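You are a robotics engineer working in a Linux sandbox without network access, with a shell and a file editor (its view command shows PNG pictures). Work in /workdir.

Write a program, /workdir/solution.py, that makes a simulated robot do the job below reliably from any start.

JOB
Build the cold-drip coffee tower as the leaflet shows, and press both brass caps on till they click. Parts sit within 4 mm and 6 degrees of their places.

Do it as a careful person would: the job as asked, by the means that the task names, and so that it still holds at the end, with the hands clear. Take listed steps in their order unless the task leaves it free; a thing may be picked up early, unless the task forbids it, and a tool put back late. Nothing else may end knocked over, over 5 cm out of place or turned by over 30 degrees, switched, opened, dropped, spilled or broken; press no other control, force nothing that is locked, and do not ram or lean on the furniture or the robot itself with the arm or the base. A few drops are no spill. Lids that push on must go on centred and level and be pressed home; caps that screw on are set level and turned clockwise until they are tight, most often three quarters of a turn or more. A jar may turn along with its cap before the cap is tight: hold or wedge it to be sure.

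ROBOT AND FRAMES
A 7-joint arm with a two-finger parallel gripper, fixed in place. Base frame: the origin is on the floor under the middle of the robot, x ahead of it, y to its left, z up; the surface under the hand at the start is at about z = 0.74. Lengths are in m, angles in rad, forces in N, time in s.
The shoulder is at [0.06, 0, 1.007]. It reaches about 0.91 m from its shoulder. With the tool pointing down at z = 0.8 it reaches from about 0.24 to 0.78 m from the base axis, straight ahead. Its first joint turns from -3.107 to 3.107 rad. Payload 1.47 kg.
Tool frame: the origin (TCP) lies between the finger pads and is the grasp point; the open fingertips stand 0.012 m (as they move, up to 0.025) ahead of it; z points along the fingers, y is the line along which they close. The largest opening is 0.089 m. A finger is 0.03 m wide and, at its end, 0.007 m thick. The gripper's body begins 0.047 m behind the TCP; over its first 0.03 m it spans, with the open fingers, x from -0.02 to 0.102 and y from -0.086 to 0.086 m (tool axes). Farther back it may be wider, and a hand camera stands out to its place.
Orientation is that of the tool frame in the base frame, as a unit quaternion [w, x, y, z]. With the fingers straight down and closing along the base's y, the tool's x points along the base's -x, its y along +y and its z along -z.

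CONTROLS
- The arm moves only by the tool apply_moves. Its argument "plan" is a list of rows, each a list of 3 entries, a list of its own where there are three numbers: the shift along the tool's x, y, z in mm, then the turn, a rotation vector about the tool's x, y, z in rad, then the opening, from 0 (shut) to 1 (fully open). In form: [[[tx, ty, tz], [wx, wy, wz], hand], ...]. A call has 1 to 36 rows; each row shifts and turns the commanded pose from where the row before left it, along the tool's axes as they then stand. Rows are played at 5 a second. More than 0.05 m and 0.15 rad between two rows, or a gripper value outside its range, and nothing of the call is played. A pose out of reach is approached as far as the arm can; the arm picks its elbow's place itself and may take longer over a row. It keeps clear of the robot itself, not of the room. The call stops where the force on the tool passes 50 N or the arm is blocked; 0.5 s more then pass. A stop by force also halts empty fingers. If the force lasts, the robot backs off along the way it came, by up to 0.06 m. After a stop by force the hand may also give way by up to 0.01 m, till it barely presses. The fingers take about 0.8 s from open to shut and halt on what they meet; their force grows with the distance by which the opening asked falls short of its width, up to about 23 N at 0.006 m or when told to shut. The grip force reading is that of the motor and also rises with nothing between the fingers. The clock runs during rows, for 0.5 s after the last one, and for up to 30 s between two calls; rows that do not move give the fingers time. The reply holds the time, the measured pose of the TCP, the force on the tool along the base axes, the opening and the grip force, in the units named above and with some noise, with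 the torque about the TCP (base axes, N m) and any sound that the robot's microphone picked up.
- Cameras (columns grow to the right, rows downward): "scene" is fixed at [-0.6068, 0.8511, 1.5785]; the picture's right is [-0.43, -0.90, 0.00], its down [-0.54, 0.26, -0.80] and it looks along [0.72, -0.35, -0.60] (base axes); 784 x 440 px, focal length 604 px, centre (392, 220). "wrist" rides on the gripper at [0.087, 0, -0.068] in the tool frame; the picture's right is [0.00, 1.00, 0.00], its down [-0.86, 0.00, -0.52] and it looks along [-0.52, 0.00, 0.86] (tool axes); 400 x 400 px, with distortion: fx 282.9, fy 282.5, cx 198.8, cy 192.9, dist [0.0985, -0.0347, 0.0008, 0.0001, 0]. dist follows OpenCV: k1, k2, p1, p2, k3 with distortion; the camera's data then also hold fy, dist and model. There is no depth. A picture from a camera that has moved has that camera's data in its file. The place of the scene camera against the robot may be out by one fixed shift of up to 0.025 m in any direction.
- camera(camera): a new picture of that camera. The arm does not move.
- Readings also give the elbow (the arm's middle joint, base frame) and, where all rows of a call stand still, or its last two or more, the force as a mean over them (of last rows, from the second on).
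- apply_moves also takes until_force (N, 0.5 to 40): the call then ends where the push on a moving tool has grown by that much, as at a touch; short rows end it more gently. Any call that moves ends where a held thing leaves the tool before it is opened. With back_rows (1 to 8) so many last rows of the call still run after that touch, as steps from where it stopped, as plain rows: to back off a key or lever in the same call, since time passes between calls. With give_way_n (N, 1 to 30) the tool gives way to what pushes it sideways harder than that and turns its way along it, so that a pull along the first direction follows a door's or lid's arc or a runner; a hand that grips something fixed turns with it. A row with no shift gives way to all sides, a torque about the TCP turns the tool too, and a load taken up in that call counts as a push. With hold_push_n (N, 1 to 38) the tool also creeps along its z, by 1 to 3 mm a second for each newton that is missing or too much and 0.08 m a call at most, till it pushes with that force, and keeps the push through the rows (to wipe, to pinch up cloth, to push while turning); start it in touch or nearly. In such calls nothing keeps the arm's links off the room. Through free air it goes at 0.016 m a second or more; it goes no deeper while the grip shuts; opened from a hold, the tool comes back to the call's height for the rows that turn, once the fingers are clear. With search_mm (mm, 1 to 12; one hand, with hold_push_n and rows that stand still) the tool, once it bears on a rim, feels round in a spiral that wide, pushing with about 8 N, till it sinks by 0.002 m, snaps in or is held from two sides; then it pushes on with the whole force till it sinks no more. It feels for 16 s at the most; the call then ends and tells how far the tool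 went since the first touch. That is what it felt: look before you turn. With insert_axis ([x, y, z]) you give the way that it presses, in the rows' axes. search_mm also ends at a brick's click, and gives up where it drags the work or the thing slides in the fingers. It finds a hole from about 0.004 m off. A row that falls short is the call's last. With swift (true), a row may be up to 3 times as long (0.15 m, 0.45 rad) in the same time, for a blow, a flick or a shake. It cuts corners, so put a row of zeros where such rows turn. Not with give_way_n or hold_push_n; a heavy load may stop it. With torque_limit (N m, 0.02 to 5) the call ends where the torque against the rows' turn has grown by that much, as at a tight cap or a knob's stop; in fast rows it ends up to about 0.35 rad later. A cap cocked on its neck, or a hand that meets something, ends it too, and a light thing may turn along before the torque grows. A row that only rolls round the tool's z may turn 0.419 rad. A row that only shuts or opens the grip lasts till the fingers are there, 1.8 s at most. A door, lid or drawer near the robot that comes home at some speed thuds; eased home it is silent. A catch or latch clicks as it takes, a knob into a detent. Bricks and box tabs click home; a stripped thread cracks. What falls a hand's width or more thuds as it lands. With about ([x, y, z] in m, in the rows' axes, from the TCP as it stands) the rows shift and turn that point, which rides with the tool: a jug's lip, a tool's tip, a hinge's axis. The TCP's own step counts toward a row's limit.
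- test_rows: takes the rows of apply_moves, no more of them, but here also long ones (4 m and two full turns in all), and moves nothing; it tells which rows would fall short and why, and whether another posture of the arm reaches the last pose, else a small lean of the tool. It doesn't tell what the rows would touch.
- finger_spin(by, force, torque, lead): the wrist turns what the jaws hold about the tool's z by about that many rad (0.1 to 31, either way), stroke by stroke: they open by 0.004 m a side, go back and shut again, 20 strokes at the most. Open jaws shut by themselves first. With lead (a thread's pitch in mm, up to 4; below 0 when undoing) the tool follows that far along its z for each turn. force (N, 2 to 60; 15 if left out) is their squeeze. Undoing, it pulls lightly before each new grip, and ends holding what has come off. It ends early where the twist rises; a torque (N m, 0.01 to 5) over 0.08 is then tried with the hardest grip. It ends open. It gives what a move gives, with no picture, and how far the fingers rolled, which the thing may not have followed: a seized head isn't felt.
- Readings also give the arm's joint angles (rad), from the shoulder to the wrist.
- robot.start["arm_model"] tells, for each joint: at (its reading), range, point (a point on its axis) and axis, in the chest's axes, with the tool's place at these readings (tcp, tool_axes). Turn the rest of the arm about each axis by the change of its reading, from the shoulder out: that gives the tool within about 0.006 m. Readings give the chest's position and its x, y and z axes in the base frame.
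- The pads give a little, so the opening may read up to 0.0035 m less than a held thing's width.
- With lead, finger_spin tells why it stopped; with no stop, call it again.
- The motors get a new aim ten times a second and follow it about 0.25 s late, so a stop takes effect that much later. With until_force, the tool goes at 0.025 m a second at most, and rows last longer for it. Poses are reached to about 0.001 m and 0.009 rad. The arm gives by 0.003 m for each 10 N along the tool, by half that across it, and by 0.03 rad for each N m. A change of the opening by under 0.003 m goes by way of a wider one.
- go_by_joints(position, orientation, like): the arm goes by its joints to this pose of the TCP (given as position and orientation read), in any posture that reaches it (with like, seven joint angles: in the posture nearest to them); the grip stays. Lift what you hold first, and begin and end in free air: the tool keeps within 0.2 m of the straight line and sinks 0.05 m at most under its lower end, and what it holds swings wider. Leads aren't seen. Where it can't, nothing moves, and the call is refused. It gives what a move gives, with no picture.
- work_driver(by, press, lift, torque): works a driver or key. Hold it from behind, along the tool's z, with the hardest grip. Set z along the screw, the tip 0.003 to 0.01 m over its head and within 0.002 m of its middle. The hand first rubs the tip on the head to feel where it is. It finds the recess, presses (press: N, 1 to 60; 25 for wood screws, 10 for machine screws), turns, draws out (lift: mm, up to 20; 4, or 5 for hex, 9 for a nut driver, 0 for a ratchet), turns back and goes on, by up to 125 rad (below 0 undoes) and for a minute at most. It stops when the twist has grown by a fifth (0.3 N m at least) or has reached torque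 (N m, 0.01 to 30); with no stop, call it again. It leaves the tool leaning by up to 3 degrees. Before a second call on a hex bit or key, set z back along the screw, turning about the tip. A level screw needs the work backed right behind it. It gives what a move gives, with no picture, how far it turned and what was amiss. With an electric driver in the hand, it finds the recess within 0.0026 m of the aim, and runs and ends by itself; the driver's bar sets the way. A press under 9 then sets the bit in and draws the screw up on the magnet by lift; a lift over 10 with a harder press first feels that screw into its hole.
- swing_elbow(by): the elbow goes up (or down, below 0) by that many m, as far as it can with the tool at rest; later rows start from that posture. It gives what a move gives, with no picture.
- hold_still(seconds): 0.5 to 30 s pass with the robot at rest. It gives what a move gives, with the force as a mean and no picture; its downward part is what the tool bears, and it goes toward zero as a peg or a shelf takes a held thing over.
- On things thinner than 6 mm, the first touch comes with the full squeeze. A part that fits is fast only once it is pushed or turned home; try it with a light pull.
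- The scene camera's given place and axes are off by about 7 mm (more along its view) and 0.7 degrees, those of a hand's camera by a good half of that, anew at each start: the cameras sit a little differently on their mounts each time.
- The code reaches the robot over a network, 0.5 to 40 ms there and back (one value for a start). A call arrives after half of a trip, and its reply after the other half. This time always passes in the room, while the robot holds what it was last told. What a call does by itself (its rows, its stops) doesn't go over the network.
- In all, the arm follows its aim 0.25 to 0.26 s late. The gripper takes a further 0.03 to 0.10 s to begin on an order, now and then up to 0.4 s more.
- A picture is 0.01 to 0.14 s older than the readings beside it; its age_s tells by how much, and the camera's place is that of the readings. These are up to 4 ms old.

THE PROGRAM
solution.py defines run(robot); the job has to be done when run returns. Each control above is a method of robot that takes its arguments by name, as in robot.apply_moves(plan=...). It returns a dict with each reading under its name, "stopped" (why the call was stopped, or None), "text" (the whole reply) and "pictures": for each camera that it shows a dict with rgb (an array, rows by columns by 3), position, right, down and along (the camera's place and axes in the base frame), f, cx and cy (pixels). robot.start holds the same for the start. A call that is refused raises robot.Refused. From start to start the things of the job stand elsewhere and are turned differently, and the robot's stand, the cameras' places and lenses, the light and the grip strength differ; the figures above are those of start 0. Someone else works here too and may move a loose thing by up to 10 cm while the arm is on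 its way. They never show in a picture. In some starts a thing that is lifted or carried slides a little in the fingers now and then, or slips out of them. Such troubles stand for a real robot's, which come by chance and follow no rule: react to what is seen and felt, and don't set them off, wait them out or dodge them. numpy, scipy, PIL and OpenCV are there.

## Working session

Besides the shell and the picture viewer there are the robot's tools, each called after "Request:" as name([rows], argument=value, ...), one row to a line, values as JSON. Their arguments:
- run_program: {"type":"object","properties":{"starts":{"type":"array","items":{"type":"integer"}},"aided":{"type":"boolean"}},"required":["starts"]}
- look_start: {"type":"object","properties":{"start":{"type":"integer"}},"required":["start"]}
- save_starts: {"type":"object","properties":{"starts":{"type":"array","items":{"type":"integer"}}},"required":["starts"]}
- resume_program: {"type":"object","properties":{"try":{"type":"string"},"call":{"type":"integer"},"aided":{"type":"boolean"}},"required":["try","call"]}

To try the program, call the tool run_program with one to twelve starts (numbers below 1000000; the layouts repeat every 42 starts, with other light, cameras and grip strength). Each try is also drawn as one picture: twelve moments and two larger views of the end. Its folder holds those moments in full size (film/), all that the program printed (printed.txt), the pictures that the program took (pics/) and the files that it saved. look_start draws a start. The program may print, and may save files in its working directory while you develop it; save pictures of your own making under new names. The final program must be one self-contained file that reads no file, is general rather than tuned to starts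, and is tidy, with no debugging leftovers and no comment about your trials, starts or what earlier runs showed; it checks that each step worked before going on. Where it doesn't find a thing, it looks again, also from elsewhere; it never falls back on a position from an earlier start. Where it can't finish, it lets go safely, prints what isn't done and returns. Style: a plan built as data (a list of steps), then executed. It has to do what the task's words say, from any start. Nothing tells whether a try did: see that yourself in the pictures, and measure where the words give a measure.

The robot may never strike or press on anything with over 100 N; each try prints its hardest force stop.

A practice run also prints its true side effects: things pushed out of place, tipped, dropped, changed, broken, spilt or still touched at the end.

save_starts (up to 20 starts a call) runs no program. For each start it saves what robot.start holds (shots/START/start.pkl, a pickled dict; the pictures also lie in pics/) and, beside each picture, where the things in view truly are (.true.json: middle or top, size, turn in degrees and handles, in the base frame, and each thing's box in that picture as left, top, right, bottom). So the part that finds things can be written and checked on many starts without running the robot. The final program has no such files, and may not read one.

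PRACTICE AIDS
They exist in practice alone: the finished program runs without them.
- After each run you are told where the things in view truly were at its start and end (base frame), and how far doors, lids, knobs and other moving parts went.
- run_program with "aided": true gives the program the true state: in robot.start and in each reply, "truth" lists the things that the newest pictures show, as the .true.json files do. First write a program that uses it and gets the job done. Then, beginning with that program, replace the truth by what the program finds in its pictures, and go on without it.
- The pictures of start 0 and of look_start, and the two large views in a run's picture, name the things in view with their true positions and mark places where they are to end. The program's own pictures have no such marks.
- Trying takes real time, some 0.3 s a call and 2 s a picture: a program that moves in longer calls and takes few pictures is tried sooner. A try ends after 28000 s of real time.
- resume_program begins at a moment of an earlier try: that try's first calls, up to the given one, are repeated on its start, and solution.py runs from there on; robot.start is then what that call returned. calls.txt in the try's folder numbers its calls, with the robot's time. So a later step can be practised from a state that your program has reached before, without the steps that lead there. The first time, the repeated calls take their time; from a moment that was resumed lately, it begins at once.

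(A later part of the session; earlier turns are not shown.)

```bash
cd /workdir && ls && wc -l src/*.py dev/*.py && cat mk.sh && cat src/a_data.py
```

```text
dev
ed.py
grid.py
mk.sh
mont.py
pics
runs
shots
show.py
solution.py
src
start0
tri.py
v
   291 src/a_data.py
   354 src/b_vision.py
   249 src/c_room.py
    68 src/d_arm.py
   136 src/e_bench.py
   369 src/f_build.py
    38 dev/ba.py
    51 dev/cal.py
    17 dev/cover.py
    23 dev/ld.py
    81 dev/lib0.py
    39 dev/rims.py
    13 dev/slides.py
     9 dev/surv.py
    16 dev/tints.py
    32 dev/tplan.py
    17 dev/tsurvey.py
    89 dev/vis0.py
    86 dev/wrap.py
  1978 total
#!/bin/bash
# mk.sh [final]
cd /workdir; cat src/*.py > solution.py; [ "$1" = final ] || cat dev/wrap.py >> solution.py; python -c "import ast;ast.parse(open('solution.py').read())" && wc -l solution.py
"""Builds the cold-drip coffee tower in the order of its leaflet.

Things are found by fitting their outlines to the wrist camera's pictures; the
same fit calibrates that camera. Each part is looked at before it is gripped,
in the hand before it is seated, and on the tower after it is let go.
"""
import itertools
from collections import Counter
from dataclasses import dataclass
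from functools import cache, cached_property
from operator import itemgetter
from typing import NamedTuple

import cv2
import numpy as np
from scipy.spatial import ConvexHull
from scipy.spatial.transform import Rotation

MM = 0.001
UP = np.array([0.0, 0.0, 1.0])
TABLE = 0.7414
PIN = 66 * MM
COST = itemgetter(0)


# ---------------------------------------------------------------- the plan

class Step(NamedTuple):
    action: str    # "fit" a loose part, or "press" a fitted one home
    part: str
    side: int      # 0 on the tower's axis, -1 or 1 on one of its two pins
    on: str        # the part that centres it
    height: float  # of the part's foot over the base's foot, mm
    travel: float  # from the first possible touch down to the seat, mm


PLAN = [
    Step("fit", "beaker", 0, "base", 18, 6),
    Step("fit", "dark post", 1, "base", 24, 22),
    Step("fit", "dark post", -1, "base", 24, 22),
    Step("fit", "dark shelf", 0, "dark post", 112, 32),
    Step("fit", "grounds cup", 0, "dark shelf", 106, 18),
    Step("fit", "mesh filter", 0, "grounds cup", 129, 31),
    Step("fit", "drip ring", 0, "grounds cup", 154, 6),
    Step("fit", "pale post", 1, "dark post", 124, 20),
    Step("fit", "pale post", -1, "dark post", 124, 20),
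    Step("fit", "pale shelf", 0, "pale post", 204, 22),
    Step("fit", "brass cap", 1, "pale post", 216, 10),
    Step("press", "brass cap", 1, "pale post", 216, 10),
    Step("fit", "brass cap", -1, "pale post", 216, 10),
    Step("press", "brass cap", -1, "pale post", 216, 10),
    Step("fit", "dripper", 0, "pale shelf", 196, 20),
    Step("fit", "water flask", 0, "dripper", 220, 12),
    Step("fit", "flask lid", 0, "water flask", 288, 6),
]


class Trouble(Exception):
    """Something did not work; the message says what."""


# ---------------------------------------------------------------- geometry

def turn(x=0.0, y=0.0, z=0.0):
    """The rotation matrix of a rotation vector."""
    return cv2.Rodrigues(np.array([x, y, z], float))[0]


def rotvec(matrix):
    return Rotation.from_matrix(matrix).as_rotvec()


def wrap(angle):
    return (angle + np.pi) % (2 * np.pi) - np.pi


def length(vectors):
    return np.sqrt(np.einsum("...i,...i", vectors, vectors))


def unit(vectors):
    return vectors / (length(vectors)[..., None] + 1e-12)


def circle(radius, height, count):
    angles = np.arange(count) * 2 * np.pi / count
    return np.c_[radius * np.cos(angles), radius * np.sin(angles), np.full(count, height)]


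def disc(centre, radius, step):
    """A level grid of points around centre."""
    ticks = np.arange(-round(radius / step), round(radius / step) + 1) * step
    x, y = np.meshgrid(ticks, ticks)
    inside = np.hypot(x, y) <= radius + step / 2
    return centre + np.c_[x[inside], y[inside], np.zeros(inside.sum())]


class Pose(NamedTuple):
    p: np.ndarray
    R: np.ndarray

    def __matmul__(self, other):
        return Pose(self.p + self.R @ other.p, self.R @ other.R)

    def inverse(self):
        return Pose(-self.p @ self.R, self.R.T)

    def outward(self, points):
        return np.asarray(points) @ self.R.T + self.p

    def inward(self, points):
        return (points - self.p) @ self.R

    def shifted(self, by):
        return Pose(self.p + by, self.R)

    def raised(self, by):
        return self.shifted(UP * by)

    @property
    def yaw(self):
        return np.arctan2(self.R[1, 0], self.R[0, 0])

    @property
    def tilt(self):
        return np.arccos(np.clip(self.R[2, 2], -1, 1))


# ---------------------------------------------------------------- the kit

class Hold(NamedTuple):
    """Where the pads go on an upright part, in mm."""
    width: float
    tip: float    # height of the fingertips
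    floor: float  # no corner of a finger may go lower
    top: float    # where the gripped face ends


@dataclass(eq=False)
class Shape:
    """A thing's form in mm, with the origin under the middle of its foot."""
    drums: tuple = ()   # upright cylinders: x, radius, low, high
    rims: tuple = ()    # round edges that show: x, radius, height
    boxes: tuple = ()   # y, half length, half width, height
    lines: tuple = ()   # other straight edges that show: start, end
    bore: float = 0     # inner radius of a see-through vessel
    rest: float = 0     # how high over the table it is kept
    count: int = 1
    hold: Hold = None
    swatch: tuple = ()  # radius and height of a circle that shows its colour
    tint: tuple = ()    # that colour against the mat's: log red/green, blue/green, green
    matt: bool = False  # as bright from every side

    @property
    def is_round(self):
        return not self.boxes and not self.lines

    @cached_property
    def height(self):
        return MM * max([drum[3] for drum in self.drums] + [box[3] for box in self.boxes] + [0])

    @cached_property
    def radius(self):
        return MM * max([drum[1] for drum in self.drums] + [box[2] for box in self.boxes] + [0])

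    @cached_property
    def outline(self):
        """Rows of point, tangent and bulge; a drum's side lies by its bulge off the axis."""
        rows = []

        def add_line(start, end, bulge=0.0, gap=2.5):
            start, span = np.array(start, float), np.subtract(end, start)
            count = max(1, int(length(span) / gap))
            rows.extend([*(start + span * (i + 0.5) / count) * MM, *unit(span), bulge * MM] for i in range(count))

        for x, radius, height in self.rims:
            for point in circle(radius, height, max(20, int(2.5 * radius))):
                rows.append([*(point + [x, 0, 0]) * MM, -point[1] / radius, point[0] / radius, 0, 0])
        for (x, radius, low, high), side in itertools.product(self.drums, (-1, 1)):
            if high - low > 8:
                add_line([x, 0, low + 2], [x, 0, high - 2], side * radius)
        for y, dx, dy, height in self.boxes:
            corners = [[a * dx, y + b * dy, height] for a, b in ((1, 1), (-1, 1), (-1, -1), (1, -1))]
            for i in range(4):
                add_line(corners[i - 1], corners[i])
        for start, end in self.lines:
            add_line(start, end, gap=12)
        return np.array(rows)

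    @cached_property
    def hull(self):
        """Points all over its outside."""
        points = [circle(radius, height, 12) + [x, 0, 0] for x, radius, *ends in self.drums for height in ends]
        for y, dx, dy, height in self.boxes:
            points.append(list(itertools.product(np.linspace(-dx, dx, 11), (y - dy, y, y + dy), (0, height))))
        return np.vstack(points) * MM

    def hides(self, points, eye):
        """Which points (in this shape's frame) lie behind it as seen from the eye."""
        start = points / MM
        ray = eye / MM - start
        ray[np.abs(ray) < 1e-9] = 1e-9
        skin = 0.3

        def slab(axis, low, high):
            ends = (np.array([[low + skin], [high - skin]]) - start[:, axis]) / ray[:, axis]
            return np.clip(np.sort(ends, axis=0), 0, 1)

        hidden = np.zeros(len(points), bool)
        for x, radius, low, high in self.drums:
            enter, leave = slab(2, low, high)
            off, way = start[:, :2] - [x, 0], ray[:, :2]
            nearest = np.clip(-(off * way).sum(1) / (way * way).sum(1), enter, leave)
            hidden |= (enter < leave) & (length(off + nearest[:, None] * way) < radius - skin)
        for y, dx, dy, height in self.boxes:
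            slabs = np.array([slab(0, -dx, dx), slab(1, y - dy, y + dy), slab(2, 0, height)])
            hidden |= slabs[:, 0].max(0) < slabs[:, 1].min(0)
        return hidden


def post_shape(body, total, tint):
    return Shape(drums=((0, 11, 0, body), (0, 5, body, total)), rims=((0, 11, body), (0, 11, 0.8), (0, 3.1, total)),
                 rest=8, count=2, hold=Hold(22, body - 26, 0, body), swatch=(3, body - 25), tint=tint, matt=True)


def shelf_shape(hole, tint):
    return Shape(boxes=((0, 82, 28, 12),), rims=((0, hole, 12), (-66, 6, 12), (66, 6, 12)), rest=12,
                 hold=Hold(56, 2, 1.5, 12), swatch=((hole + 28) / 2, 12), tint=tint, matt=True)


LEAFLET_SLOPE = np.radians(60)


def leaflet_shape():
    def spot(x, y):
        return x, y * np.cos(LEAFLET_SLOPE), 4 + y * np.sin(LEAFLET_SLOPE)

    return Shape(lines=(*((spot(-200, y), spot(200, y)) for y in (0, 8, 94, 182, 270, 300)),
                        *((spot(x, 8), spot(x, 270)) for x in (-210, -201, -121, -40.5, 40.5, 121, 201, 210))))


SHAPES = {
    "base": Shape(boxes=((0, 95, 55, 24),), drums=((-66, 5, 24, 46), (66, 5, 24, 46)),
                  rims=((0, 29.25, 24),)),
    "rack": Shape(boxes=((-45, 80, 5, 12), (45, 80, 5, 12), (0, 5, 40, 10))),
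    "peg board": Shape(boxes=((0, 95, 24, 8),)),
    "leaflet": leaflet_shape(),
    "beaker": Shape(drums=((0, 28, 0, 78),), rims=((0, 27.9, 78), (0, 25.4, 78.2), (0, 26.2, 0)), bore=25.5,
                    hold=Hold(56, 54, 0, 78), swatch=(12, 30), tint=(-0.1, 0.12, -0.15)),
    "dark post": post_shape(88, 120, tint=(0.2, -0.12, -1.0)),
    "pale post": post_shape(80, 102, tint=(0.15, -0.19, -0.42)),
    "dark shelf": shelf_shape(21, tint=(0.18, -0.04, -0.6)),
    "pale shelf": shelf_shape(14, tint=(0.1, -0.15, 0.0)),
    "grounds cup": Shape(drums=((0, 28, 18, 54), (0, 20, 0, 18)), bore=25.5,
                         rims=((0, 28, 54), (0, 25.4, 54.2), (0, 25.2, 23.5), (0, 20, 18), (0, 3, 23)),
                         hold=Hold(56, 30, 21, 54), swatch=(14, 28), tint=(0.19, -0.27, -0.42)),
    "mesh filter": Shape(drums=((0, 23.4, 0, 2.6), (0, 3, 2.6, 19), (0, 6.5, 19, 30)),
                         rims=((0, 23.4, 2.6), (0, 6.4, 19)),
                         hold=Hold(13, 19, 4, 29), swatch=(16, 2), tint=(-0.06, 0.14, -0.17)),
    "drip ring": Shape(drums=((0, 28, 6, 16), (0, 24, 0, 6)), rims=((0, 27.8, 16), (0, 18, 16.3), (0, 28, 6)),
                       hold=Hold(56, 7.5, 6.5, 16), swatch=(23, 16), tint=(-0.06, 0.14, -0.95)),
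    "brass cap": Shape(drums=((0, 11, 0, 12.6), (0, 7, 12.6, 17)), rims=((0, 11, 0.4), (0, 11, 12.6), (0, 7, 17)),
                       count=2, hold=Hold(22, 3.5, 2.5, 12.6), swatch=(5, 8), tint=(0.19, -0.87, -0.25)),
    "dripper": Shape(drums=((0, 20.8, 20, 36), (0, 13, 0, 20)),
                     rims=((0, 20.7, 36), (0, 17.7, 36.2), (0, 20.8, 20)),
                     hold=Hold(41.5, 23, 22, 36), swatch=(12, 28), tint=(0.19, -0.9, -0.3)),
    "water flask": Shape(drums=((0, 29, 14, 74), (0, 16, 0, 14)), bore=26.5,
                         rims=((0, 29, 74), (0, 26.5, 74.2), (0, 26.3, 19.3), (0, 16, 14), (0, 3, 19)),
                         hold=Hold(58, 50, 15, 74), swatch=(12, 35), tint=(-0.09, 0.1, -0.15)),
    "flask lid": Shape(drums=((0, 29, 6, 12), (0, 9, 12, 28), (0, 25, 0, 6)),
                       rims=((0, 29, 12.2), (0, 28.9, 6.6), (0, 9, 26.2), (0, 9, 13.4), (0, 7, 28)),
                       hold=Hold(18, 16, 15, 26), swatch=(20, 12), tint=(0.155, -0.01, -0.6)),
}
PARTS = [name for name, shape in SHAPES.items() if shape.hold]


@dataclass(eq=False)
class Thing:
    name: str
    pose: Pose
    score: float = 0.0

    @property
    def shape(self):
        return SHAPES[self.name]

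    @property
    def middle(self):
        return self.pose.outward(UP * self.shape.height / 2)
```

```bash
cd /workdir && cat src/b_vision.py
```

```text
# ---------------------------------------------------------------- seeing

OPEN = 0.089
FOUND = 0.38  # share of an outline that must meet edges for the thing to count as seen
GONE = 0.2    # with less than this share it is not there


def tip_depth(opening):
    """How far the fingertips stand ahead of the TCP; they swing on 55 mm links."""
    return np.sqrt(0.055 ** 2 - (opening / 2 - 0.009) ** 2) - 0.030


class Mount:
    """The wrist camera's pose in the tool frame, and its true focal length over the given one."""

    def __init__(self):
        axes = np.array([[0, 1, 0], [-0.856, 0, -0.517], [-0.517, 0, 0.856]])
        self.pose = Pose(np.array([0.0866, 0, -0.0682]), unit(axes).T)
        self.zoom = 1.0


class View:
    """A wrist picture, with the tool's pose and opening when it was taken."""

    def __init__(self, picture, tool, opening, mount):
        self.tool, self.opening, self.mount = tool, opening, mount
        self.given_focal = picture["f"], picture.get("fy", picture["f"])
        self.centre = float(picture["cx"]), float(picture["cy"])
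        self.dist = [float(k) for k in picture.get("dist", [0] * 5)]
        self.image = cv2.GaussianBlur(picture["rgb"].astype(np.float32), (0, 0), 0.6)
        self.image *= 160 / max(np.percentile(self.image, 85), 40)
        self.aim()

    def aim(self):
        """Places the camera by its mount and maps the edges that the fingers leave free."""
        self.camera = self.tool @ self.mount.pose
        self.focal = [float(focal * self.mount.zoom) for focal in self.given_focal]
        free = np.zeros(self.image.shape[:2], np.uint8)
        free[1:-1, 1:-1] = 1
        tip = tip_depth(self.opening)
        section = ((0, 0), (0.008, 0), (0, 0.06), (0.03, 0.06))
        for side in (-1, 1):
            corners = [[x, side * (self.opening / 2 + out), tip - back]
                       for x in (-0.016, 0.016) for out, back in section]
            pixels = self.project(self.tool.outward(corners))
            cv2.fillConvexPoly(free, cv2.convexHull(pixels.round().astype(np.int32)), 0)
        self.free = cv2.erode(free, np.ones((5, 5), np.uint8))
        dx, dy = (cv2.Sobel(self.image, -1, *order, scale=1 / 8) for order in ((1, 0), (0, 1)))
        xx, xy, yy = (cv2.GaussianBlur(square.sum(2), (0, 0), 0.7) for square in (dx * dx, dx * dy, dy * dy))
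        strength = xx + yy + 20
        self.field = np.dstack([(yy - xx) / strength, -2 * xy / strength, np.ones_like(xx)]) * self.free[..., None]

    def distort(self, x, y):
        k1, k2, p1, p2, k3 = self.dist
        r2 = np.minimum(x * x + y * y, 1.5)
        gain = 1 + r2 * (k1 + r2 * (k2 + r2 * k3)) + 2 * (p1 * y + p2 * x)
        return np.stack([(x * gain + p2 * r2) * self.focal[0] + self.centre[0],
                         (y * gain + p1 * r2) * self.focal[1] + self.centre[1]], -1)

    def project(self, points):
        local = self.camera.inward(points)
        flat = np.clip(local[..., :2] / np.maximum(local[..., 2:], 1e-3), -5, 5)
        return self.distort(flat[..., 0], flat[..., 1])

    def shows(self, points):
        return sample(self.free, self.project(points)[None], cv2.INTER_NEAREST)[0] > 0


def sample(image, pixels, how=cv2.INTER_LINEAR):
    return cv2.remap(image, np.asarray(pixels, np.float32), None, how)


def unhidden(view, points, others):
    seen = view.shows(points)
    for other in others:
        if seen.any() and not other.shape.bore:
            seen &= ~other.shape.hides(other.pose.inward(points), other.pose.inward(view.camera.p))
    return seen


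class Edges(NamedTuple):
    points: np.ndarray  # the outline's points in sight
    slopes: np.ndarray  # how many pixels each moves across the outline per metre of shift
    gaps: np.ndarray    # pixels from each to the picture's edge; nan where there is none


def match_edges(view, thing, others, reach):
    """Looks for the picture's edge within reach pixels of each outline point."""
    shape, pose, eye = thing.shape, thing.pose, view.camera.p
    points, tangents = pose.outward(shape.outline[:, :3]), shape.outline[:, 3:6] @ pose.R.T
    points = points + shape.outline[:, 6:] * grazing(tangents, eye - points, shape.outline[:, 6:])
    seen = unhidden(view, points, [other for other in others if other is not thing])
    if not shape.bore:
        seen &= ~shape.hides(pose.inward(points), pose.inward(eye))
    seen &= length(np.cross(tangents, unit(eye - points))) > 0.15
    if not seen.any():
        return Edges(np.zeros((0, 3)), np.zeros((0, 3)), np.zeros(0))
    points, tangents = points[seen], tangents[seen]
    pixels = view.project(points)
    rates = (view.project(points[:, None] + 1e-5 * np.eye(3)) - pixels[:, None]) / 1e-5
    along = unit(np.einsum("ni,nij->nj", tangents, rates))
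    across = along[:, ::-1] * [-1, 1]
    offsets = np.arange(-reach - 1, reach + 1.1, 0.5)
    line = pixels[:, None] + across[:, None] * offsets[:, None]
    before, on, after = (sample(view.image, line + k * along[:, None], cv2.INTER_CUBIC) for k in (-1, 0, 1))
    profile = (before + on + after) / 3
    contrast = length(profile[:, 2:] - profile[:, :-2])
    left, peak, right = contrast[:, :-2], contrast[:, 1:-1], contrast[:, 2:]
    askew = length(after - before)[:, 2:-2] / 2
    offsets = offsets[2:-2]
    is_edge = (peak >= left) & (peak > right) & (peak > 3.5) & (askew < 0.5 * peak)
    merit = is_edge * np.sqrt(peak) * np.exp(-0.5 * (offsets / (0.6 * reach)) ** 2)
    best = np.arange(len(points)), merit.argmax(1)
    bend = np.minimum(left[best] - 2 * peak[best] + right[best], -1e-6)
    gaps = offsets[best[1]] + 0.25 * (left[best] - right[best]) / bend
    return Edges(points, np.einsum("nij,nj->ni", rates, across), np.where(is_edge[best], gaps, np.nan))


def grazing(axes, to_eye, bulge):
    """From a drum's axis toward the line where the sight grazes it, per unit of bulge."""
    aside = np.cross(axes, to_eye)
    near = np.clip(bulge / (length(aside)[:, None] + 1e-9), -1, 1)
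    return unit(aside) * np.sqrt(1 - near ** 2) + np.cross(unit(aside), axes) * near


def outline_match(views, thing, others=()):
    """The share of the outline in sight that lies on edges, and the share that is in sight."""
    edges = [match_edges(view, thing, others, 1.5) for view in views]
    hits = sum((np.abs(e.gaps) < np.maximum(0.7, 0.5 * MM * length(e.slopes))).sum() for e in edges)
    seen = sum(len(e.gaps) for e in edges)
    return hits / (seen + 8), seen / len(thing.shape.outline)


def edge_equations(edges, pivot, axes, reach):
    """Weighted rows (shift, turn about the pivot, both along axes) and gaps for least squares."""
    met = ~np.isnan(edges.gaps)
    slopes, gaps = edges.slopes[met], edges.gaps[met]
    weights = 1 / np.sqrt(1 + (gaps / (0.3 * reach)) ** 2)
    rows = np.c_[slopes @ axes, np.cross(edges.points[met] - pivot, slopes) @ axes]
    return rows * weights[:, None], gaps * weights


def nudged(pose, change, pivot, axes):
    rotation = turn(*axes @ change[3:])
    return Pose(pivot + axes @ change[:3] + rotation @ (pose.p - pivot), rotation @ pose.R)


def fit(views, group, slack, others=(), reaches=(4, 3, 2, 1.5), axes=np.eye(3), pivot=None):
    """Moves the group of things as one body onto the edges; slack is the likely error (mm, degrees)."""
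    stiffness = 1 / np.maximum(np.r_[np.multiply(slack[:3], MM), np.radians(slack[3:])], 1e-6) ** 2
    pivot = group[0].middle if pivot is None else pivot
    total = np.zeros(6)
    for reach in reaches:
        pairs = [edge_equations(match_edges(view, thing, others, reach), pivot, axes, reach)
                 for view in views for thing in group]
        rows, gaps = (np.concatenate(column) for column in zip(*pairs))
        change = np.linalg.solve(rows.T @ rows + np.diag(stiffness), rows.T @ gaps - stiffness * total)
        total += change
        for thing in group:
            thing.pose = nudged(thing.pose, change, pivot, axes)


def calibrate(views, things, reaches, zoom_slack=1e-5):
    """Fits the camera's mount together with the things' places; the first thing lies flat on the table."""
    mount = views[0].mount
    slack = np.r_[zoom_slack, np.tile([0.005] * 3 + [0.02] * 3, 1 + len(things))]
    slack[9:12] = 1e-6
    things[0].pose = Pose(np.r_[things[0].pose.p[:2], TABLE], turn(z=things[0].pose.yaw))
    for reach in reaches:
        normal, right = np.diag(slack ** -2.0), np.zeros(len(slack))
        for view, (i, thing) in itertools.product(views, enumerate(things)):
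            edges = match_edges(view, thing, things, reach)
            own, gaps = edge_equations(edges, thing.middle, np.eye(3), reach)
            depths = view.camera.inward(edges.points[~np.isnan(edges.gaps)])[:, 2]
            rows = np.c_[-depths * (own[:, :3] @ view.camera.R[:, 2]),
                         -edge_equations(edges, view.camera.p, view.tool.R, reach)[0], own]
            index = np.r_[0:7, 6 * i + 7:6 * i + 13]
            normal[np.ix_(index, index)] += rows.T @ rows
            right[index] += rows.T @ gaps
        zoom, *changes = np.linalg.solve(normal, right)
        changes = np.reshape(changes, (-1, 6))
        mount.zoom *= 1 + zoom
        mount.pose = nudged(mount.pose, changes[0], mount.pose.p, np.eye(3))
        for thing, change in zip(things, changes[1:]):
            thing.pose = nudged(thing.pose, change, thing.middle, np.eye(3))
        for view in views:
            view.aim()


def agreement(views, outline, places, rotations):
    """How well the outline runs along edges, for each place and each rotation."""
    total = np.zeros((2, len(places), len(rotations)))
    batch = max(1, min(30000, 100000 // (len(rotations) * len(outline))))
    for view in views:
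        to_camera = np.swapaxes(rotations, 1, 2) @ view.camera.R
        points, tangents = (np.moveaxis(part @ to_camera, -1, 0).astype(np.float32)
                            for part in (outline[:, :3], outline[:, 3:6]))
        bulge = outline[:, 6].astype(np.float32)
        origins = view.camera.inward(places).astype(np.float32)
        near = np.flatnonzero(np.abs(origins[:, :2]).max(1) < 0.7 * origins[:, 2] + np.abs(points).max())
        for first in range(0, len(near), batch):
            chunk = near[first:first + batch]
            x, y, z = origins[chunk].T[..., None, None] + points[:, None]
            z = np.maximum(z, 0.02)
            x, y = x / z, y / z
            dx, dy = tangents[0] - x * tangents[2], tangents[1] - y * tangents[2]
            squared = dx * dx + dy * dy + 1e-6
            aside = bulge / z * np.sqrt(squared + (x * dy - y * dx) ** 2) / squared
            pixels = view.distort(x - dy * aside, y + dx * aside)
            field = sample(view.field, pixels.reshape(len(chunk), -1, 2)).reshape(*x.shape, 3)
            along = (field[..., 0] * (dx * dx - dy * dy) + field[..., 1] * 2 * dx * dy) / squared
            total[:, chunk] += along.sum(-1), field[..., 2].sum(-1)
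    return total[0] / (total[1] + 0.7 * len(outline))


def thinned(rows, count):
    return rows[np.linspace(0, len(rows) - 1, min(count, len(rows))).astype(int)]


def best_poses(views, outline, places, rotations, count=1, apart=0.012):
    """The poses, no two at the same place, where the outline agrees best with the edges."""
    rotations = np.array(rotations)
    scores = np.hstack([agreement(views, outline, places, rotations[first:first + 100])
                        for first in range(0, len(rotations), 100)])
    best, poses = scores.max(1), []
    while len(poses) < count and best.max() > -1:
        i = best.argmax()
        poses.append(Pose(places[i], rotations[scores[i].argmax()]))
        best[length(places[:, :2] - places[i, :2]) < apart] = -1
    return poses


def log_tint(views, points, others=()):
    """The median colour at the points as log red/green, blue/green and green; None if out of sight."""
    colours = np.vstack([sample(view.image, view.project(points)[None])[0][unhidden(view, points, others)]
                         for view in views])
    if not len(colours):
        return None
    red, green, blue = np.log(colours + 4).T
    return np.median([red - green, blue - green, green], axis=1)


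def rate(views, thing, mat_tint, others=()):
    """Scores a thing by its outline, and lower the more its colour is off."""
    thing.score, _ = outline_match(views, thing, others)
    if mat_tint is not None and thing.shape.tint:
        points = thing.pose.outward(circle(*thing.shape.swatch, 12) * MM)
        tint = log_tint(views, points, [other for other in others if other is not thing])
        if tint is not None:
            known = np.array(thing.shape.tint)
            spread = [0.08, 0.12, 0.18 if thing.shape.matt else 0.5] + np.abs(known) * [0.3, 0.4, 0.15]
            off = np.abs(tint - mat_tint - known) / spread
            thing.score /= 1 + max(0.0, off.max() - 1) ** 2
    return thing


def spins(step, span=2 * np.pi):
    return [turn(z=angle) for angle in np.arange(0, span - 1e-6, step)]


def rest_slack(thing):
    """How far a thing's pose on the table may differ from a rough guess."""
    if thing.name == "base":
        return 10, 10, 2, 0, 0, 5
    return (5, 5, 1, 1, 1, 0) if thing.shape.is_round else (5, 5, 4, 5, 5, 5)


def plate_poses(views, shape, centre, radius):
    """Likely poses of a plate: first where its middle hole may be, then how it may lie around that."""
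    outline = thinned(shape.outline, 60)
    hole = thinned(shape.outline[length(shape.outline[:, :2]) < 0.9 * shape.radius], 20)
    rests, tilts = [(0, [np.eye(3)])], [np.eye(3)]
    if shape.rest:
        rests += [(6, tilts[:]), (12, tilts[:]), (8, [turn(*0.28 * axis) for axis in circle(1, 0, 6)])]
        tilts += [turn(x=a) for a in (-0.32, -0.2, 0.2, 0.32)] + [turn(y=a) for a in (-0.14, -0.08, 0.08, 0.14)]
    middle = UP * shape.height
    hole, outline = (rows - np.r_[middle, 0, 0, 0, 0] for rows in (hole, outline))
    places = [pose.p for rest, rotations in rests
              for pose in best_poses(views, hole, disc(centre + middle + UP * rest * MM, radius, 3 * MM), rotations, 30)]
    poses = []
    rotations = [spin @ tilt for spin in spins(np.radians(3), np.pi) for tilt in tilts]
    for rough in best_poses(views, outline, np.array(places), rotations, 4):
        nearby = rough.p + np.array(list(itertools.product((-2, 0, 2), repeat=3))) * MM
        rotations = [turn(z=rough.yaw + angle) @ tilt for angle in np.radians(np.arange(-4, 5)) for tilt in tilts]
        pose = best_poses(views, outline, nearby, rotations)[0]
        poses.append(pose.shifted(-pose.R @ middle))
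    return poses


def find_upright(views, name, centre, radius, mat_tint, others=()):
    """Likely places of an upright thing around centre, which lies on the table; best first."""
    shape = SHAPES[name]
    if shape.is_round:
        outline = shape.outline
        from_above = ~shape.hides(outline[:, :3], UP * 0.4) | (outline[:, 6] != 0) | bool(shape.bore)
        places = disc(centre + UP * shape.rest * MM, radius, 3 * MM)
        poses = best_poses(views, thinned(outline[from_above], 36), places, [np.eye(3)], 8)
    else:
        poses = plate_poses(views, shape, centre, radius)
    things = [Thing(name, pose) for pose in poses]
    for thing in things:
        fit(views, [thing], rest_slack(thing), reaches=(3, 2, 1.5) if shape.is_round else (5, 4, 3, 2, 1.5))
        rate(views, thing, mat_tint, others)
    return sorted(things, key=lambda thing: -thing.score)


def find_nearby(views, thing, shifts, turns, others):
    """The thing at the best of the given shifts and turns from where it was taken to be."""
    shape, pose = thing.shape, thing.pose
    hidden = np.all([shape.hides(shape.outline[:, :3], pose.inward(view.camera.p)) for view in views], 0)
    outline = shape.outline[~hidden | (shape.outline[:, 6] != 0) | bool(shape.bore)]
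    middle = UP * shape.height / 2
    poses = best_poses(views, thinned(outline, 80) - np.r_[middle, 0, 0, 0, 0], thing.middle + shifts,
                       [rotation @ pose.R for rotation in turns], 3, 0.003)
    things = [Thing(thing.name, pose.shifted(-pose.R @ middle)) for pose in poses]
    others = [other for other in others if other is not thing]
    for option in things:
        fit(views, [option], (1, 1, 1, 2, 2, 2), others, (3, 2, 1.5))
        rate(views, option, None, others)
    return max(things, key=lambda option: option.score)


def find_fixture(views, name, centre, radius, rotations, others):
    """The best place of a thing that is only to be kept clear of."""
    outline = SHAPES[name].outline
    poses = best_poses(views, thinned(outline, 50), disc(centre, radius, 4 * MM), rotations, 4)
    things = [Thing(name, pose) for pose in poses]
    for thing in things:
        fit(views, [thing], (10, 10, 0, 0, 0, 5), others, (4, 3, 2))
        rate(views, thing, None, others)
    return max(things, key=lambda thing: thing.score)


def find_leaflet(views, base, heading):
    """The leaflet behind the base: its level lines give yaw and distance, the others its side."""
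    outline = SHAPES["leaflet"].outline
    level = outline[(outline[:, 3] > 0.9) & (np.abs(outline[:, 0]) < 0.12)]
    things = []
    for yaw in heading - np.pi / 2 + np.radians(np.arange(-50, 50)):
        axes = turn(z=yaw)
        pose = best_poses(views, level, base.p + np.outer(np.arange(0.04, 0.45, 0.002), axes[:, 1]), [axes])[0]
        places = pose.p + np.outer(np.arange(-0.3, 0.3, 0.003), axes[:, 0])
        scores = agreement(views, outline[::3], places, axes[None])[:, 0]
        things.append(Thing("leaflet", Pose(places[scores.argmax()], axes), scores.max()))
    leaflet = max(things, key=lambda thing: thing.score)
    fit(views, [leaflet], (10, 10, 0, 0, 0, 3))
    return rate(views, leaflet, None)


def overlap(one, other):
    """Whether two things claim the same spot."""
    return length(one.middle[:2] - other.middle[:2]) < 0.75 * (one.shape.radius + other.shape.radius)
```

```bash
cd /workdir && cat src/c_room.py src/d_arm.py
```

```text
# ---------------------------------------------------------------- room to move

SHOULDER = np.array([0.06, 0.0, 1.007])
UPPER_ARM, FOREARM, WRIST_OFFSET, HAND = 0.298, 0.351, 0.076, 0.247
DOWN = np.diag([1.0, -1.0, -1.0])
FINGER = ((0, 7), (10, 8.5), (20, 10), (35, 16), (46, 24), (54, 30), (61, 36), (75, 42))  # mm from the tip, thickness
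PALM = ((0, -50, -82, 35), (0, 0, -82, 35), (0, 50, -82, 35), (0, 0, -130, 48), (0, 0, -185, 48),
        (0, 0, -245, 55), (93, 0, -78, 32), (60, 0, -120, 30))  # balls: x, y, z, radius in mm
PAD = 11  # mm from the fingertips to where the pads hold best


def bearing(point):
    return np.arctan2(point[1] - SHOULDER[1], point[0] - SHOULDER[0])


def hand(yaw, lean=0.0):
    """The tool's axes: fingers down, the camera's side toward yaw, the fingers leant that way."""
    return turn(z=yaw) @ turn(y=-lean) @ DOWN


def tipping(axis):
    """The rotation vector that takes the vertical to this axis."""
    return unit(np.cross(UP, axis + [1e-9, 0, 0])) * np.arccos(np.clip(axis[2], -1, 1))


def to_polar(tool):
    """Bearing, radius, height, yaw and two tilts of the tool, as seen from the shoulder."""
    heading = bearing(tool.p)
    axes = turn(z=-heading) @ tool.R @ DOWN
    tilt = tipping(axes[:, 2])
    yaw = Pose(tool.p, turn(*-tilt) @ axes).yaw
    return np.array([heading, length(tool.p[:2] - SHOULDER[:2]), tool.p[2], yaw, tilt[0], tilt[1]])


def from_polar(polar):
    heading, radius, height, yaw, *tilt = polar
    place = np.r_[SHOULDER[:2], 0] + turn(z=heading) @ [radius, 0, height]
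    return Pose(place, turn(z=heading) @ turn(*tilt) @ hand(yaw))


def wrist_of(tool):
    axis = tool.R[:, 2]
    inward = SHOULDER - tool.p
    return tool.p - HAND * axis + WRIST_OFFSET * unit(inward - (inward @ axis) * axis)


def spare_reach(tool):
    """How far the arm is from being stretched out or folded up."""
    span = length(wrist_of(tool) - SHOULDER)
    return min(UPPER_ARM + FOREARM - span, span - 0.17)


def strain(tool, lift):
    """How awkward the arm's posture is from this pose up to lift above it."""
    spare = min(spare_reach(tool), spare_reach(tool.raised(lift)))
    if spare < 0.004:
        return np.inf
    yaw, *tilt = to_polar(tool)[3:]
    if abs(yaw) > 2.6 or np.hypot(*tilt) > 1:
        return np.inf
    return 3 * max(0, 1 - spare / 0.025) ** 2 + 0.1 * yaw ** 2 + 0.5 * np.hypot(tilt[0], tilt[1] + 0.2)


def drawn_in(polar):
    """The same pose, nearer to the shoulder if it is too far."""
    polar = polar.copy()
    while polar[1] > 0.45 and spare_reach(from_polar(polar)) < 0.004:
        polar[1] -= 0.004
    return polar


def arm_points(tool):
    """Points along the forearm and the upper arm, with the elbow up."""
    wrist = wrist_of(tool)
    span, way = length(wrist - SHOULDER), unit(wrist - SHOULDER)
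    along = (UPPER_ARM ** 2 - FOREARM ** 2 + span ** 2) / (2 * span)
    elbow = SHOULDER + along * way + np.sqrt(max(UPPER_ARM ** 2 - along ** 2, 0)) * unit(UP - way[2] * way)
    return np.linspace(wrist, elbow, 7)


def hand_balls(opening):
    """The hand as rows of x, y, z, radius and the clearance that it should have."""
    tip = tip_depth(opening) / MM
    fingers = [(x, side * (opening / MM / 2 + out), tip - back, 0, 4 + back / 8)
               for side in (-1, 1) for x in np.linspace(-15, 15, 5) for back, out in ((0, 0), *FINGER)]
    return np.array(fingers + [(*ball, 22) for ball in PALM]) * MM


def beyond(*gaps):
    """The signed distance from a solid, given those from its faces."""
    gaps = np.stack(gaps, -1)
    return length(np.maximum(gaps, 0)) + np.minimum(gaps.max(-1), 0)


def distance_to(thing, points):
    """From points to a thing; an upright one counts as reaching down to the table."""
    x, y, z = np.moveaxis(thing.pose.inward(points) / MM, -1, 0)
    if thing.name == "leaflet":
        return MM * beyond(np.abs(x) - 210, z * np.cos(LEAFLET_SLOPE) - y * np.sin(LEAFLET_SLOPE) - 4, z - 266)
    shape = thing.shape
    under = -z - (1000 if thing.pose.tilt < 0.5 else 0)
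    gaps = [beyond(np.abs(x) - dx, np.abs(y - at) - dy, z - high, under) for at, dx, dy, high in shape.boxes]
    for at, radius, _, high in shape.drums:
        out = np.hypot(x - at, y)
        hollow = shape.bore - out if 0 < shape.bore < radius else under
        gaps.append(beyond(out - radius, hollow, z - high))
    return MM * np.min(gaps, 0)


class Room:
    """The space that the things leave for the arm."""

    def __init__(self, things):
        self.things = things
        kit = [thing.middle for thing in things if thing.name != "leaflet"] + [SHOULDER]
        self.border = ConvexHull(np.vstack([point + circle(0.07, 0, 8) for point in kit])[:, :2]).equations

    def leeway(self, tools, opening, load=(), margin=0.0):
        """For each tool pose the least clearance, as a share of the one wished for; load is held points."""
        balls = np.vstack([hand_balls(opening), *([*point, 0, 0.005] for point in load)])
        centres = np.array([np.vstack([tool.outward(balls[:, :3]), arm_points(tool)]) for tool in tools])
        radii, wishes = np.vstack([balls[:, 3:], np.tile([0.05, 0.03], (centres.shape[1] - len(balls), 1))]).T
        gaps = np.min([distance_to(thing, centres) for thing in self.things], 0)
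        gaps = np.minimum(gaps, centres[..., 2] - TABLE + 2 * MM * (radii == 0))
        return np.minimum(((gaps - radii) / (wishes + margin)).min(1), 1)

    def trespass(self, tool):
        """How far the camera goes low outside the kit, where strange things may stand."""
        camera = tool.outward(np.array(PALM[-2][:3]) * MM)
        out = (self.border @ [camera[0], camera[1], 1]).max()
        return max(0.0, min(out + 0.03, TABLE + 0.2 - camera[2]))

    def costs(self, tools, opening, lift):
        """How awkward each tool pose is to come down to from lift above it; infinite where it can't be done."""
        costs = np.array([strain(tool, lift) for tool in tools])
        reached = np.flatnonzero(np.isfinite(costs))
        if len(reached):
            leeway = self.leeway([tools[i] for i in reached], opening)
            trespass = np.array([self.trespass(tools[i]) for i in reached])
            costs[reached] += np.where(leeway > 0.2, 10 * (1 - leeway) ** 2 + 30 * trespass, np.inf)
        return costs

    def route(self, start, goal, opening, load=()):
        """Tool poses up from start, over everything and down to goal; both are given in polar form."""
        def leeway(*corners):
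            tools = [from_polar(corners[0]), *sweep(corners[0], corners[-1], 4)]
            return self.leeway(tools, opening, load, margin=0.015).min()

        near = length(from_polar(start).p[:2] - from_polar(goal).p[:2]) < 0.03 and abs(start[3] - goal[3]) < 0.4
        wishes = leeway(start), min(leeway(start), leeway(goal)) if near else 1, leeway(goal)
        hang = max([0.025, *(point[2] for point in load)])
        lowest = max(min(start[2], goal[2]), 0 if near else TABLE + 0.095 + hang)
        options = []
        for height in np.arange(lowest, 1.26, 0.025):
            up, over = (drawn_in(np.r_[end[:2], max(end[2], height), end[3:]]) for end in (start, goal))
            legs = (start, up), (up, over), (over, goal)
            options.append((max(wish - leeway(*leg) for leg, wish in zip(legs, wishes)), height, legs))
            if options[-1][0] < 0.1:
                break
        lack, _, legs = min(options)
        if lack > 0.6:
            raise Trouble("there is no free way for the arm")
        return [tool for leg in legs for tools in [sweep(*leg)] for tool in tools + tools[-1:]]


def sweep(start, goal, per_row=1):
    """Tool poses from one polar pose to another, as far apart as the rows of a call may be."""
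    change = goal - start
    shift = length(change[:3] * [max(start[1], goal[1]), 1, 1])
    twist = abs(change[0] + change[3]) + length(change[4:]) + abs(change[0]) * max(length(start[4:]), length(goal[4:]))
    count = per_row * int(np.ceil(max(shift / 0.04, twist / 0.13)))
    return [from_polar(start + change * (i + 1) / count) for i in range(count)]


class Grip(NamedTuple):
    cost: float
    tool: Pose      # in the part's frame
    opening: float  # of the fingers as they come down


@cache
def grips(shape):
    """Ways to hold a part, the surest first."""
    hold, options = shape.hold, []

    def add(cost, axes, offset, height):
        place = np.array([offset, 0, height]) * MM - axes[:, 2] * (tip_depth(hold.width * MM) - PAD * MM)
        for play, risk in ((6, 0), (3, 1)):
            options.append(Grip(cost + risk, Pose(place, axes), (hold.width + 2 * play) * MM))

    for lean in np.linspace(-0.6, 0.6, 17 if shape.is_round else 13):
        cost = 2 * abs(lean) + 6 * lean ** 2
        if shape.is_round:
            lowest = hold.floor + PAD * np.cos(lean) + 15 * abs(np.sin(lean))
            add(cost, hand(0, lean), 0, max(hold.tip + PAD / np.cos(lean), lowest))
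            continue
        rolls, offsets = (0, -0.08, 0.08, -0.14, 0.14, -0.21, 0.21, -0.28, 0.28), (0, -18, 18, -36, 36, -52, 52, -67, 67)
        for roll, offset, bite in itertools.product(rolls, offsets, (10, 6.5, 3.5)):
            height = hold.top - bite - hold.width / 2 * abs(np.tan(roll)) + PAD * np.cos(lean)
            add(cost + 18 * abs(roll) + (offset / 35) ** 2 + (10 - bite) ** 2 / 25,
                turn(x=roll) @ hand(0, lean), offset - PAD * np.sin(lean), height)
    return sorted(options, key=lambda grip: grip.cost)


def likenesses(shape, pose):
    """The poses in which a part looks the same as in this one."""
    return [Pose(pose.p, pose.R @ spin) for spin in spins(np.pi / 18 if shape.is_round else np.pi)]


def headroom(shape):
    """How far above its grip the hand is clear of a part and sees it."""
    return max(0.055, shape.height - shape.hold.tip * MM + 0.02)


def best_tool(room, shape, pose, in_part, opening, lift):
    """The cost and the tool's pose for holding a part at this pose, given the tool's pose in the part's frame."""
    tools = [like @ in_part for like in likenesses(shape, pose)]
    costs = room.costs(tools, opening, lift)
    return costs.min(), tools[costs.argmin()]


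def seating_tool(room, step, seat, in_part):
    shape = SHAPES[step.part]
    return best_tool(room, shape, seat, in_part, (shape.hold.width + 2) * MM, (step.travel + 20) * MM)


class Take(NamedTuple):
    """A way to pick a part up."""
    cost: float
    part: Thing = None
    grip: Grip = None
    tool: Pose = None


def best_take(room, part, step=None, seat=None):
    """The best way to take a part; given a step and its seat, one with which it can be seated too."""
    best = Take(np.inf)
    for grip in grips(part.shape):
        if grip.cost >= best.cost:
            break
        cost, tool = best_tool(room, part.shape, part.pose, grip.tool, grip.opening, headroom(part.shape))
        cost += grip.cost
        if step and cost < best.cost:
            cost += seating_tool(room, step, seat, grip.tool)[0]
        if cost < best.cost:
            best = Take(cost, part, grip, tool)
    return best


# ---------------------------------------------------------------- the arm

class Arm:
    """The robot's controls, in terms of tool poses."""

    def __init__(self, robot):
        self.robot, self.mount = robot, Mount()
        self.jaws = OPEN
        self.sounds = []
        self.read(robot.start)
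        self.aim = self.pose  # the commanded pose

    def read(self, reply):
        w, x, y, z = reply["orientation"]
        self.pose = Pose(np.array(reply["position"]), Rotation.from_quat([x, y, z, w]).as_matrix())
        self.force = np.array(reply.get("mean force", reply["contact_force"]))
        self.opening, self.stopped = reply["opening"], reply["stopped"]
        self.roll = reply["joint angles"][6]
        if reply.get("heard"):
            self.sounds.append(str(reply["heard"]))

    @property
    def polar(self):
        polar = to_polar(self.aim)
        polar[3] = wrap(polar[3] + self.roll) - self.roll
        return polar

    def follow(self, tools, **options):
        """Commands the poses, one a row; tells whether the arm got through without a stop."""
        for first in range(0, len(tools), 36):
            path = [self.aim, *tools[first:first + 36]]
            moves = [before.inverse() @ after for before, after in zip(path, path[1:])]
            rows = [[(move.p / MM).tolist(), rotvec(move.R).tolist(), min(1.0, self.jaws / OPEN)] for move in moves]
            self.read(self.robot.apply_moves(plan=rows, **options))
            self.aim = path[-1]
            lag = self.pose.p - self.aim.p
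            if self.stopped and "on the row's line" in self.stopped:
                way = unit(path[-1].p - path[0].p)
                self.aim = self.aim.shifted(way * (way @ lag))
            elif self.stopped or length(lag) > (5 + length(self.force)) * MM:
                self.aim = self.pose
            elif length(self.force) < 2 and len(rows) > 3:
                self.aim = Pose(self.aim.p + 0.3 * lag, self.aim.R @ turn(*0.3 * rotvec(self.aim.R.T @ self.pose.R)))
            if self.stopped:
                return False
        return True

    def line(self, goal, step=0.02, rest=0, **options):
        """Goes straight to the goal and stays there for some rows."""
        shift, twist = goal.p - self.aim.p, rotvec(self.aim.R.T @ goal.R)
        count = max(1, int(np.ceil(max(length(shift) / step, length(twist) / 0.1))))
        shares = np.minimum(np.arange(1, count + rest + 1) / count, 1)
        return self.follow([Pose(self.aim.p + s * shift, self.aim.R @ turn(*s * twist)) for s in shares], **options)

    def ease(self, goal, until_force=5):
        """Goes gently to the goal or to a touch, making up for how far the tool is off its aim."""
        amended = Pose(goal.p + self.aim.p - self.pose.p, goal.R @ self.pose.R.T @ self.aim.R)
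        return self.line(amended, step=0.002, until_force=until_force)

    def set_jaws(self, opening):
        self.jaws = opening
        self.follow([self.aim] * 2)

    def look(self):
        picture = self.robot.camera(camera="wrist")["pictures"]["wrist"]
        return View(picture, self.pose, self.opening, self.mount)
```

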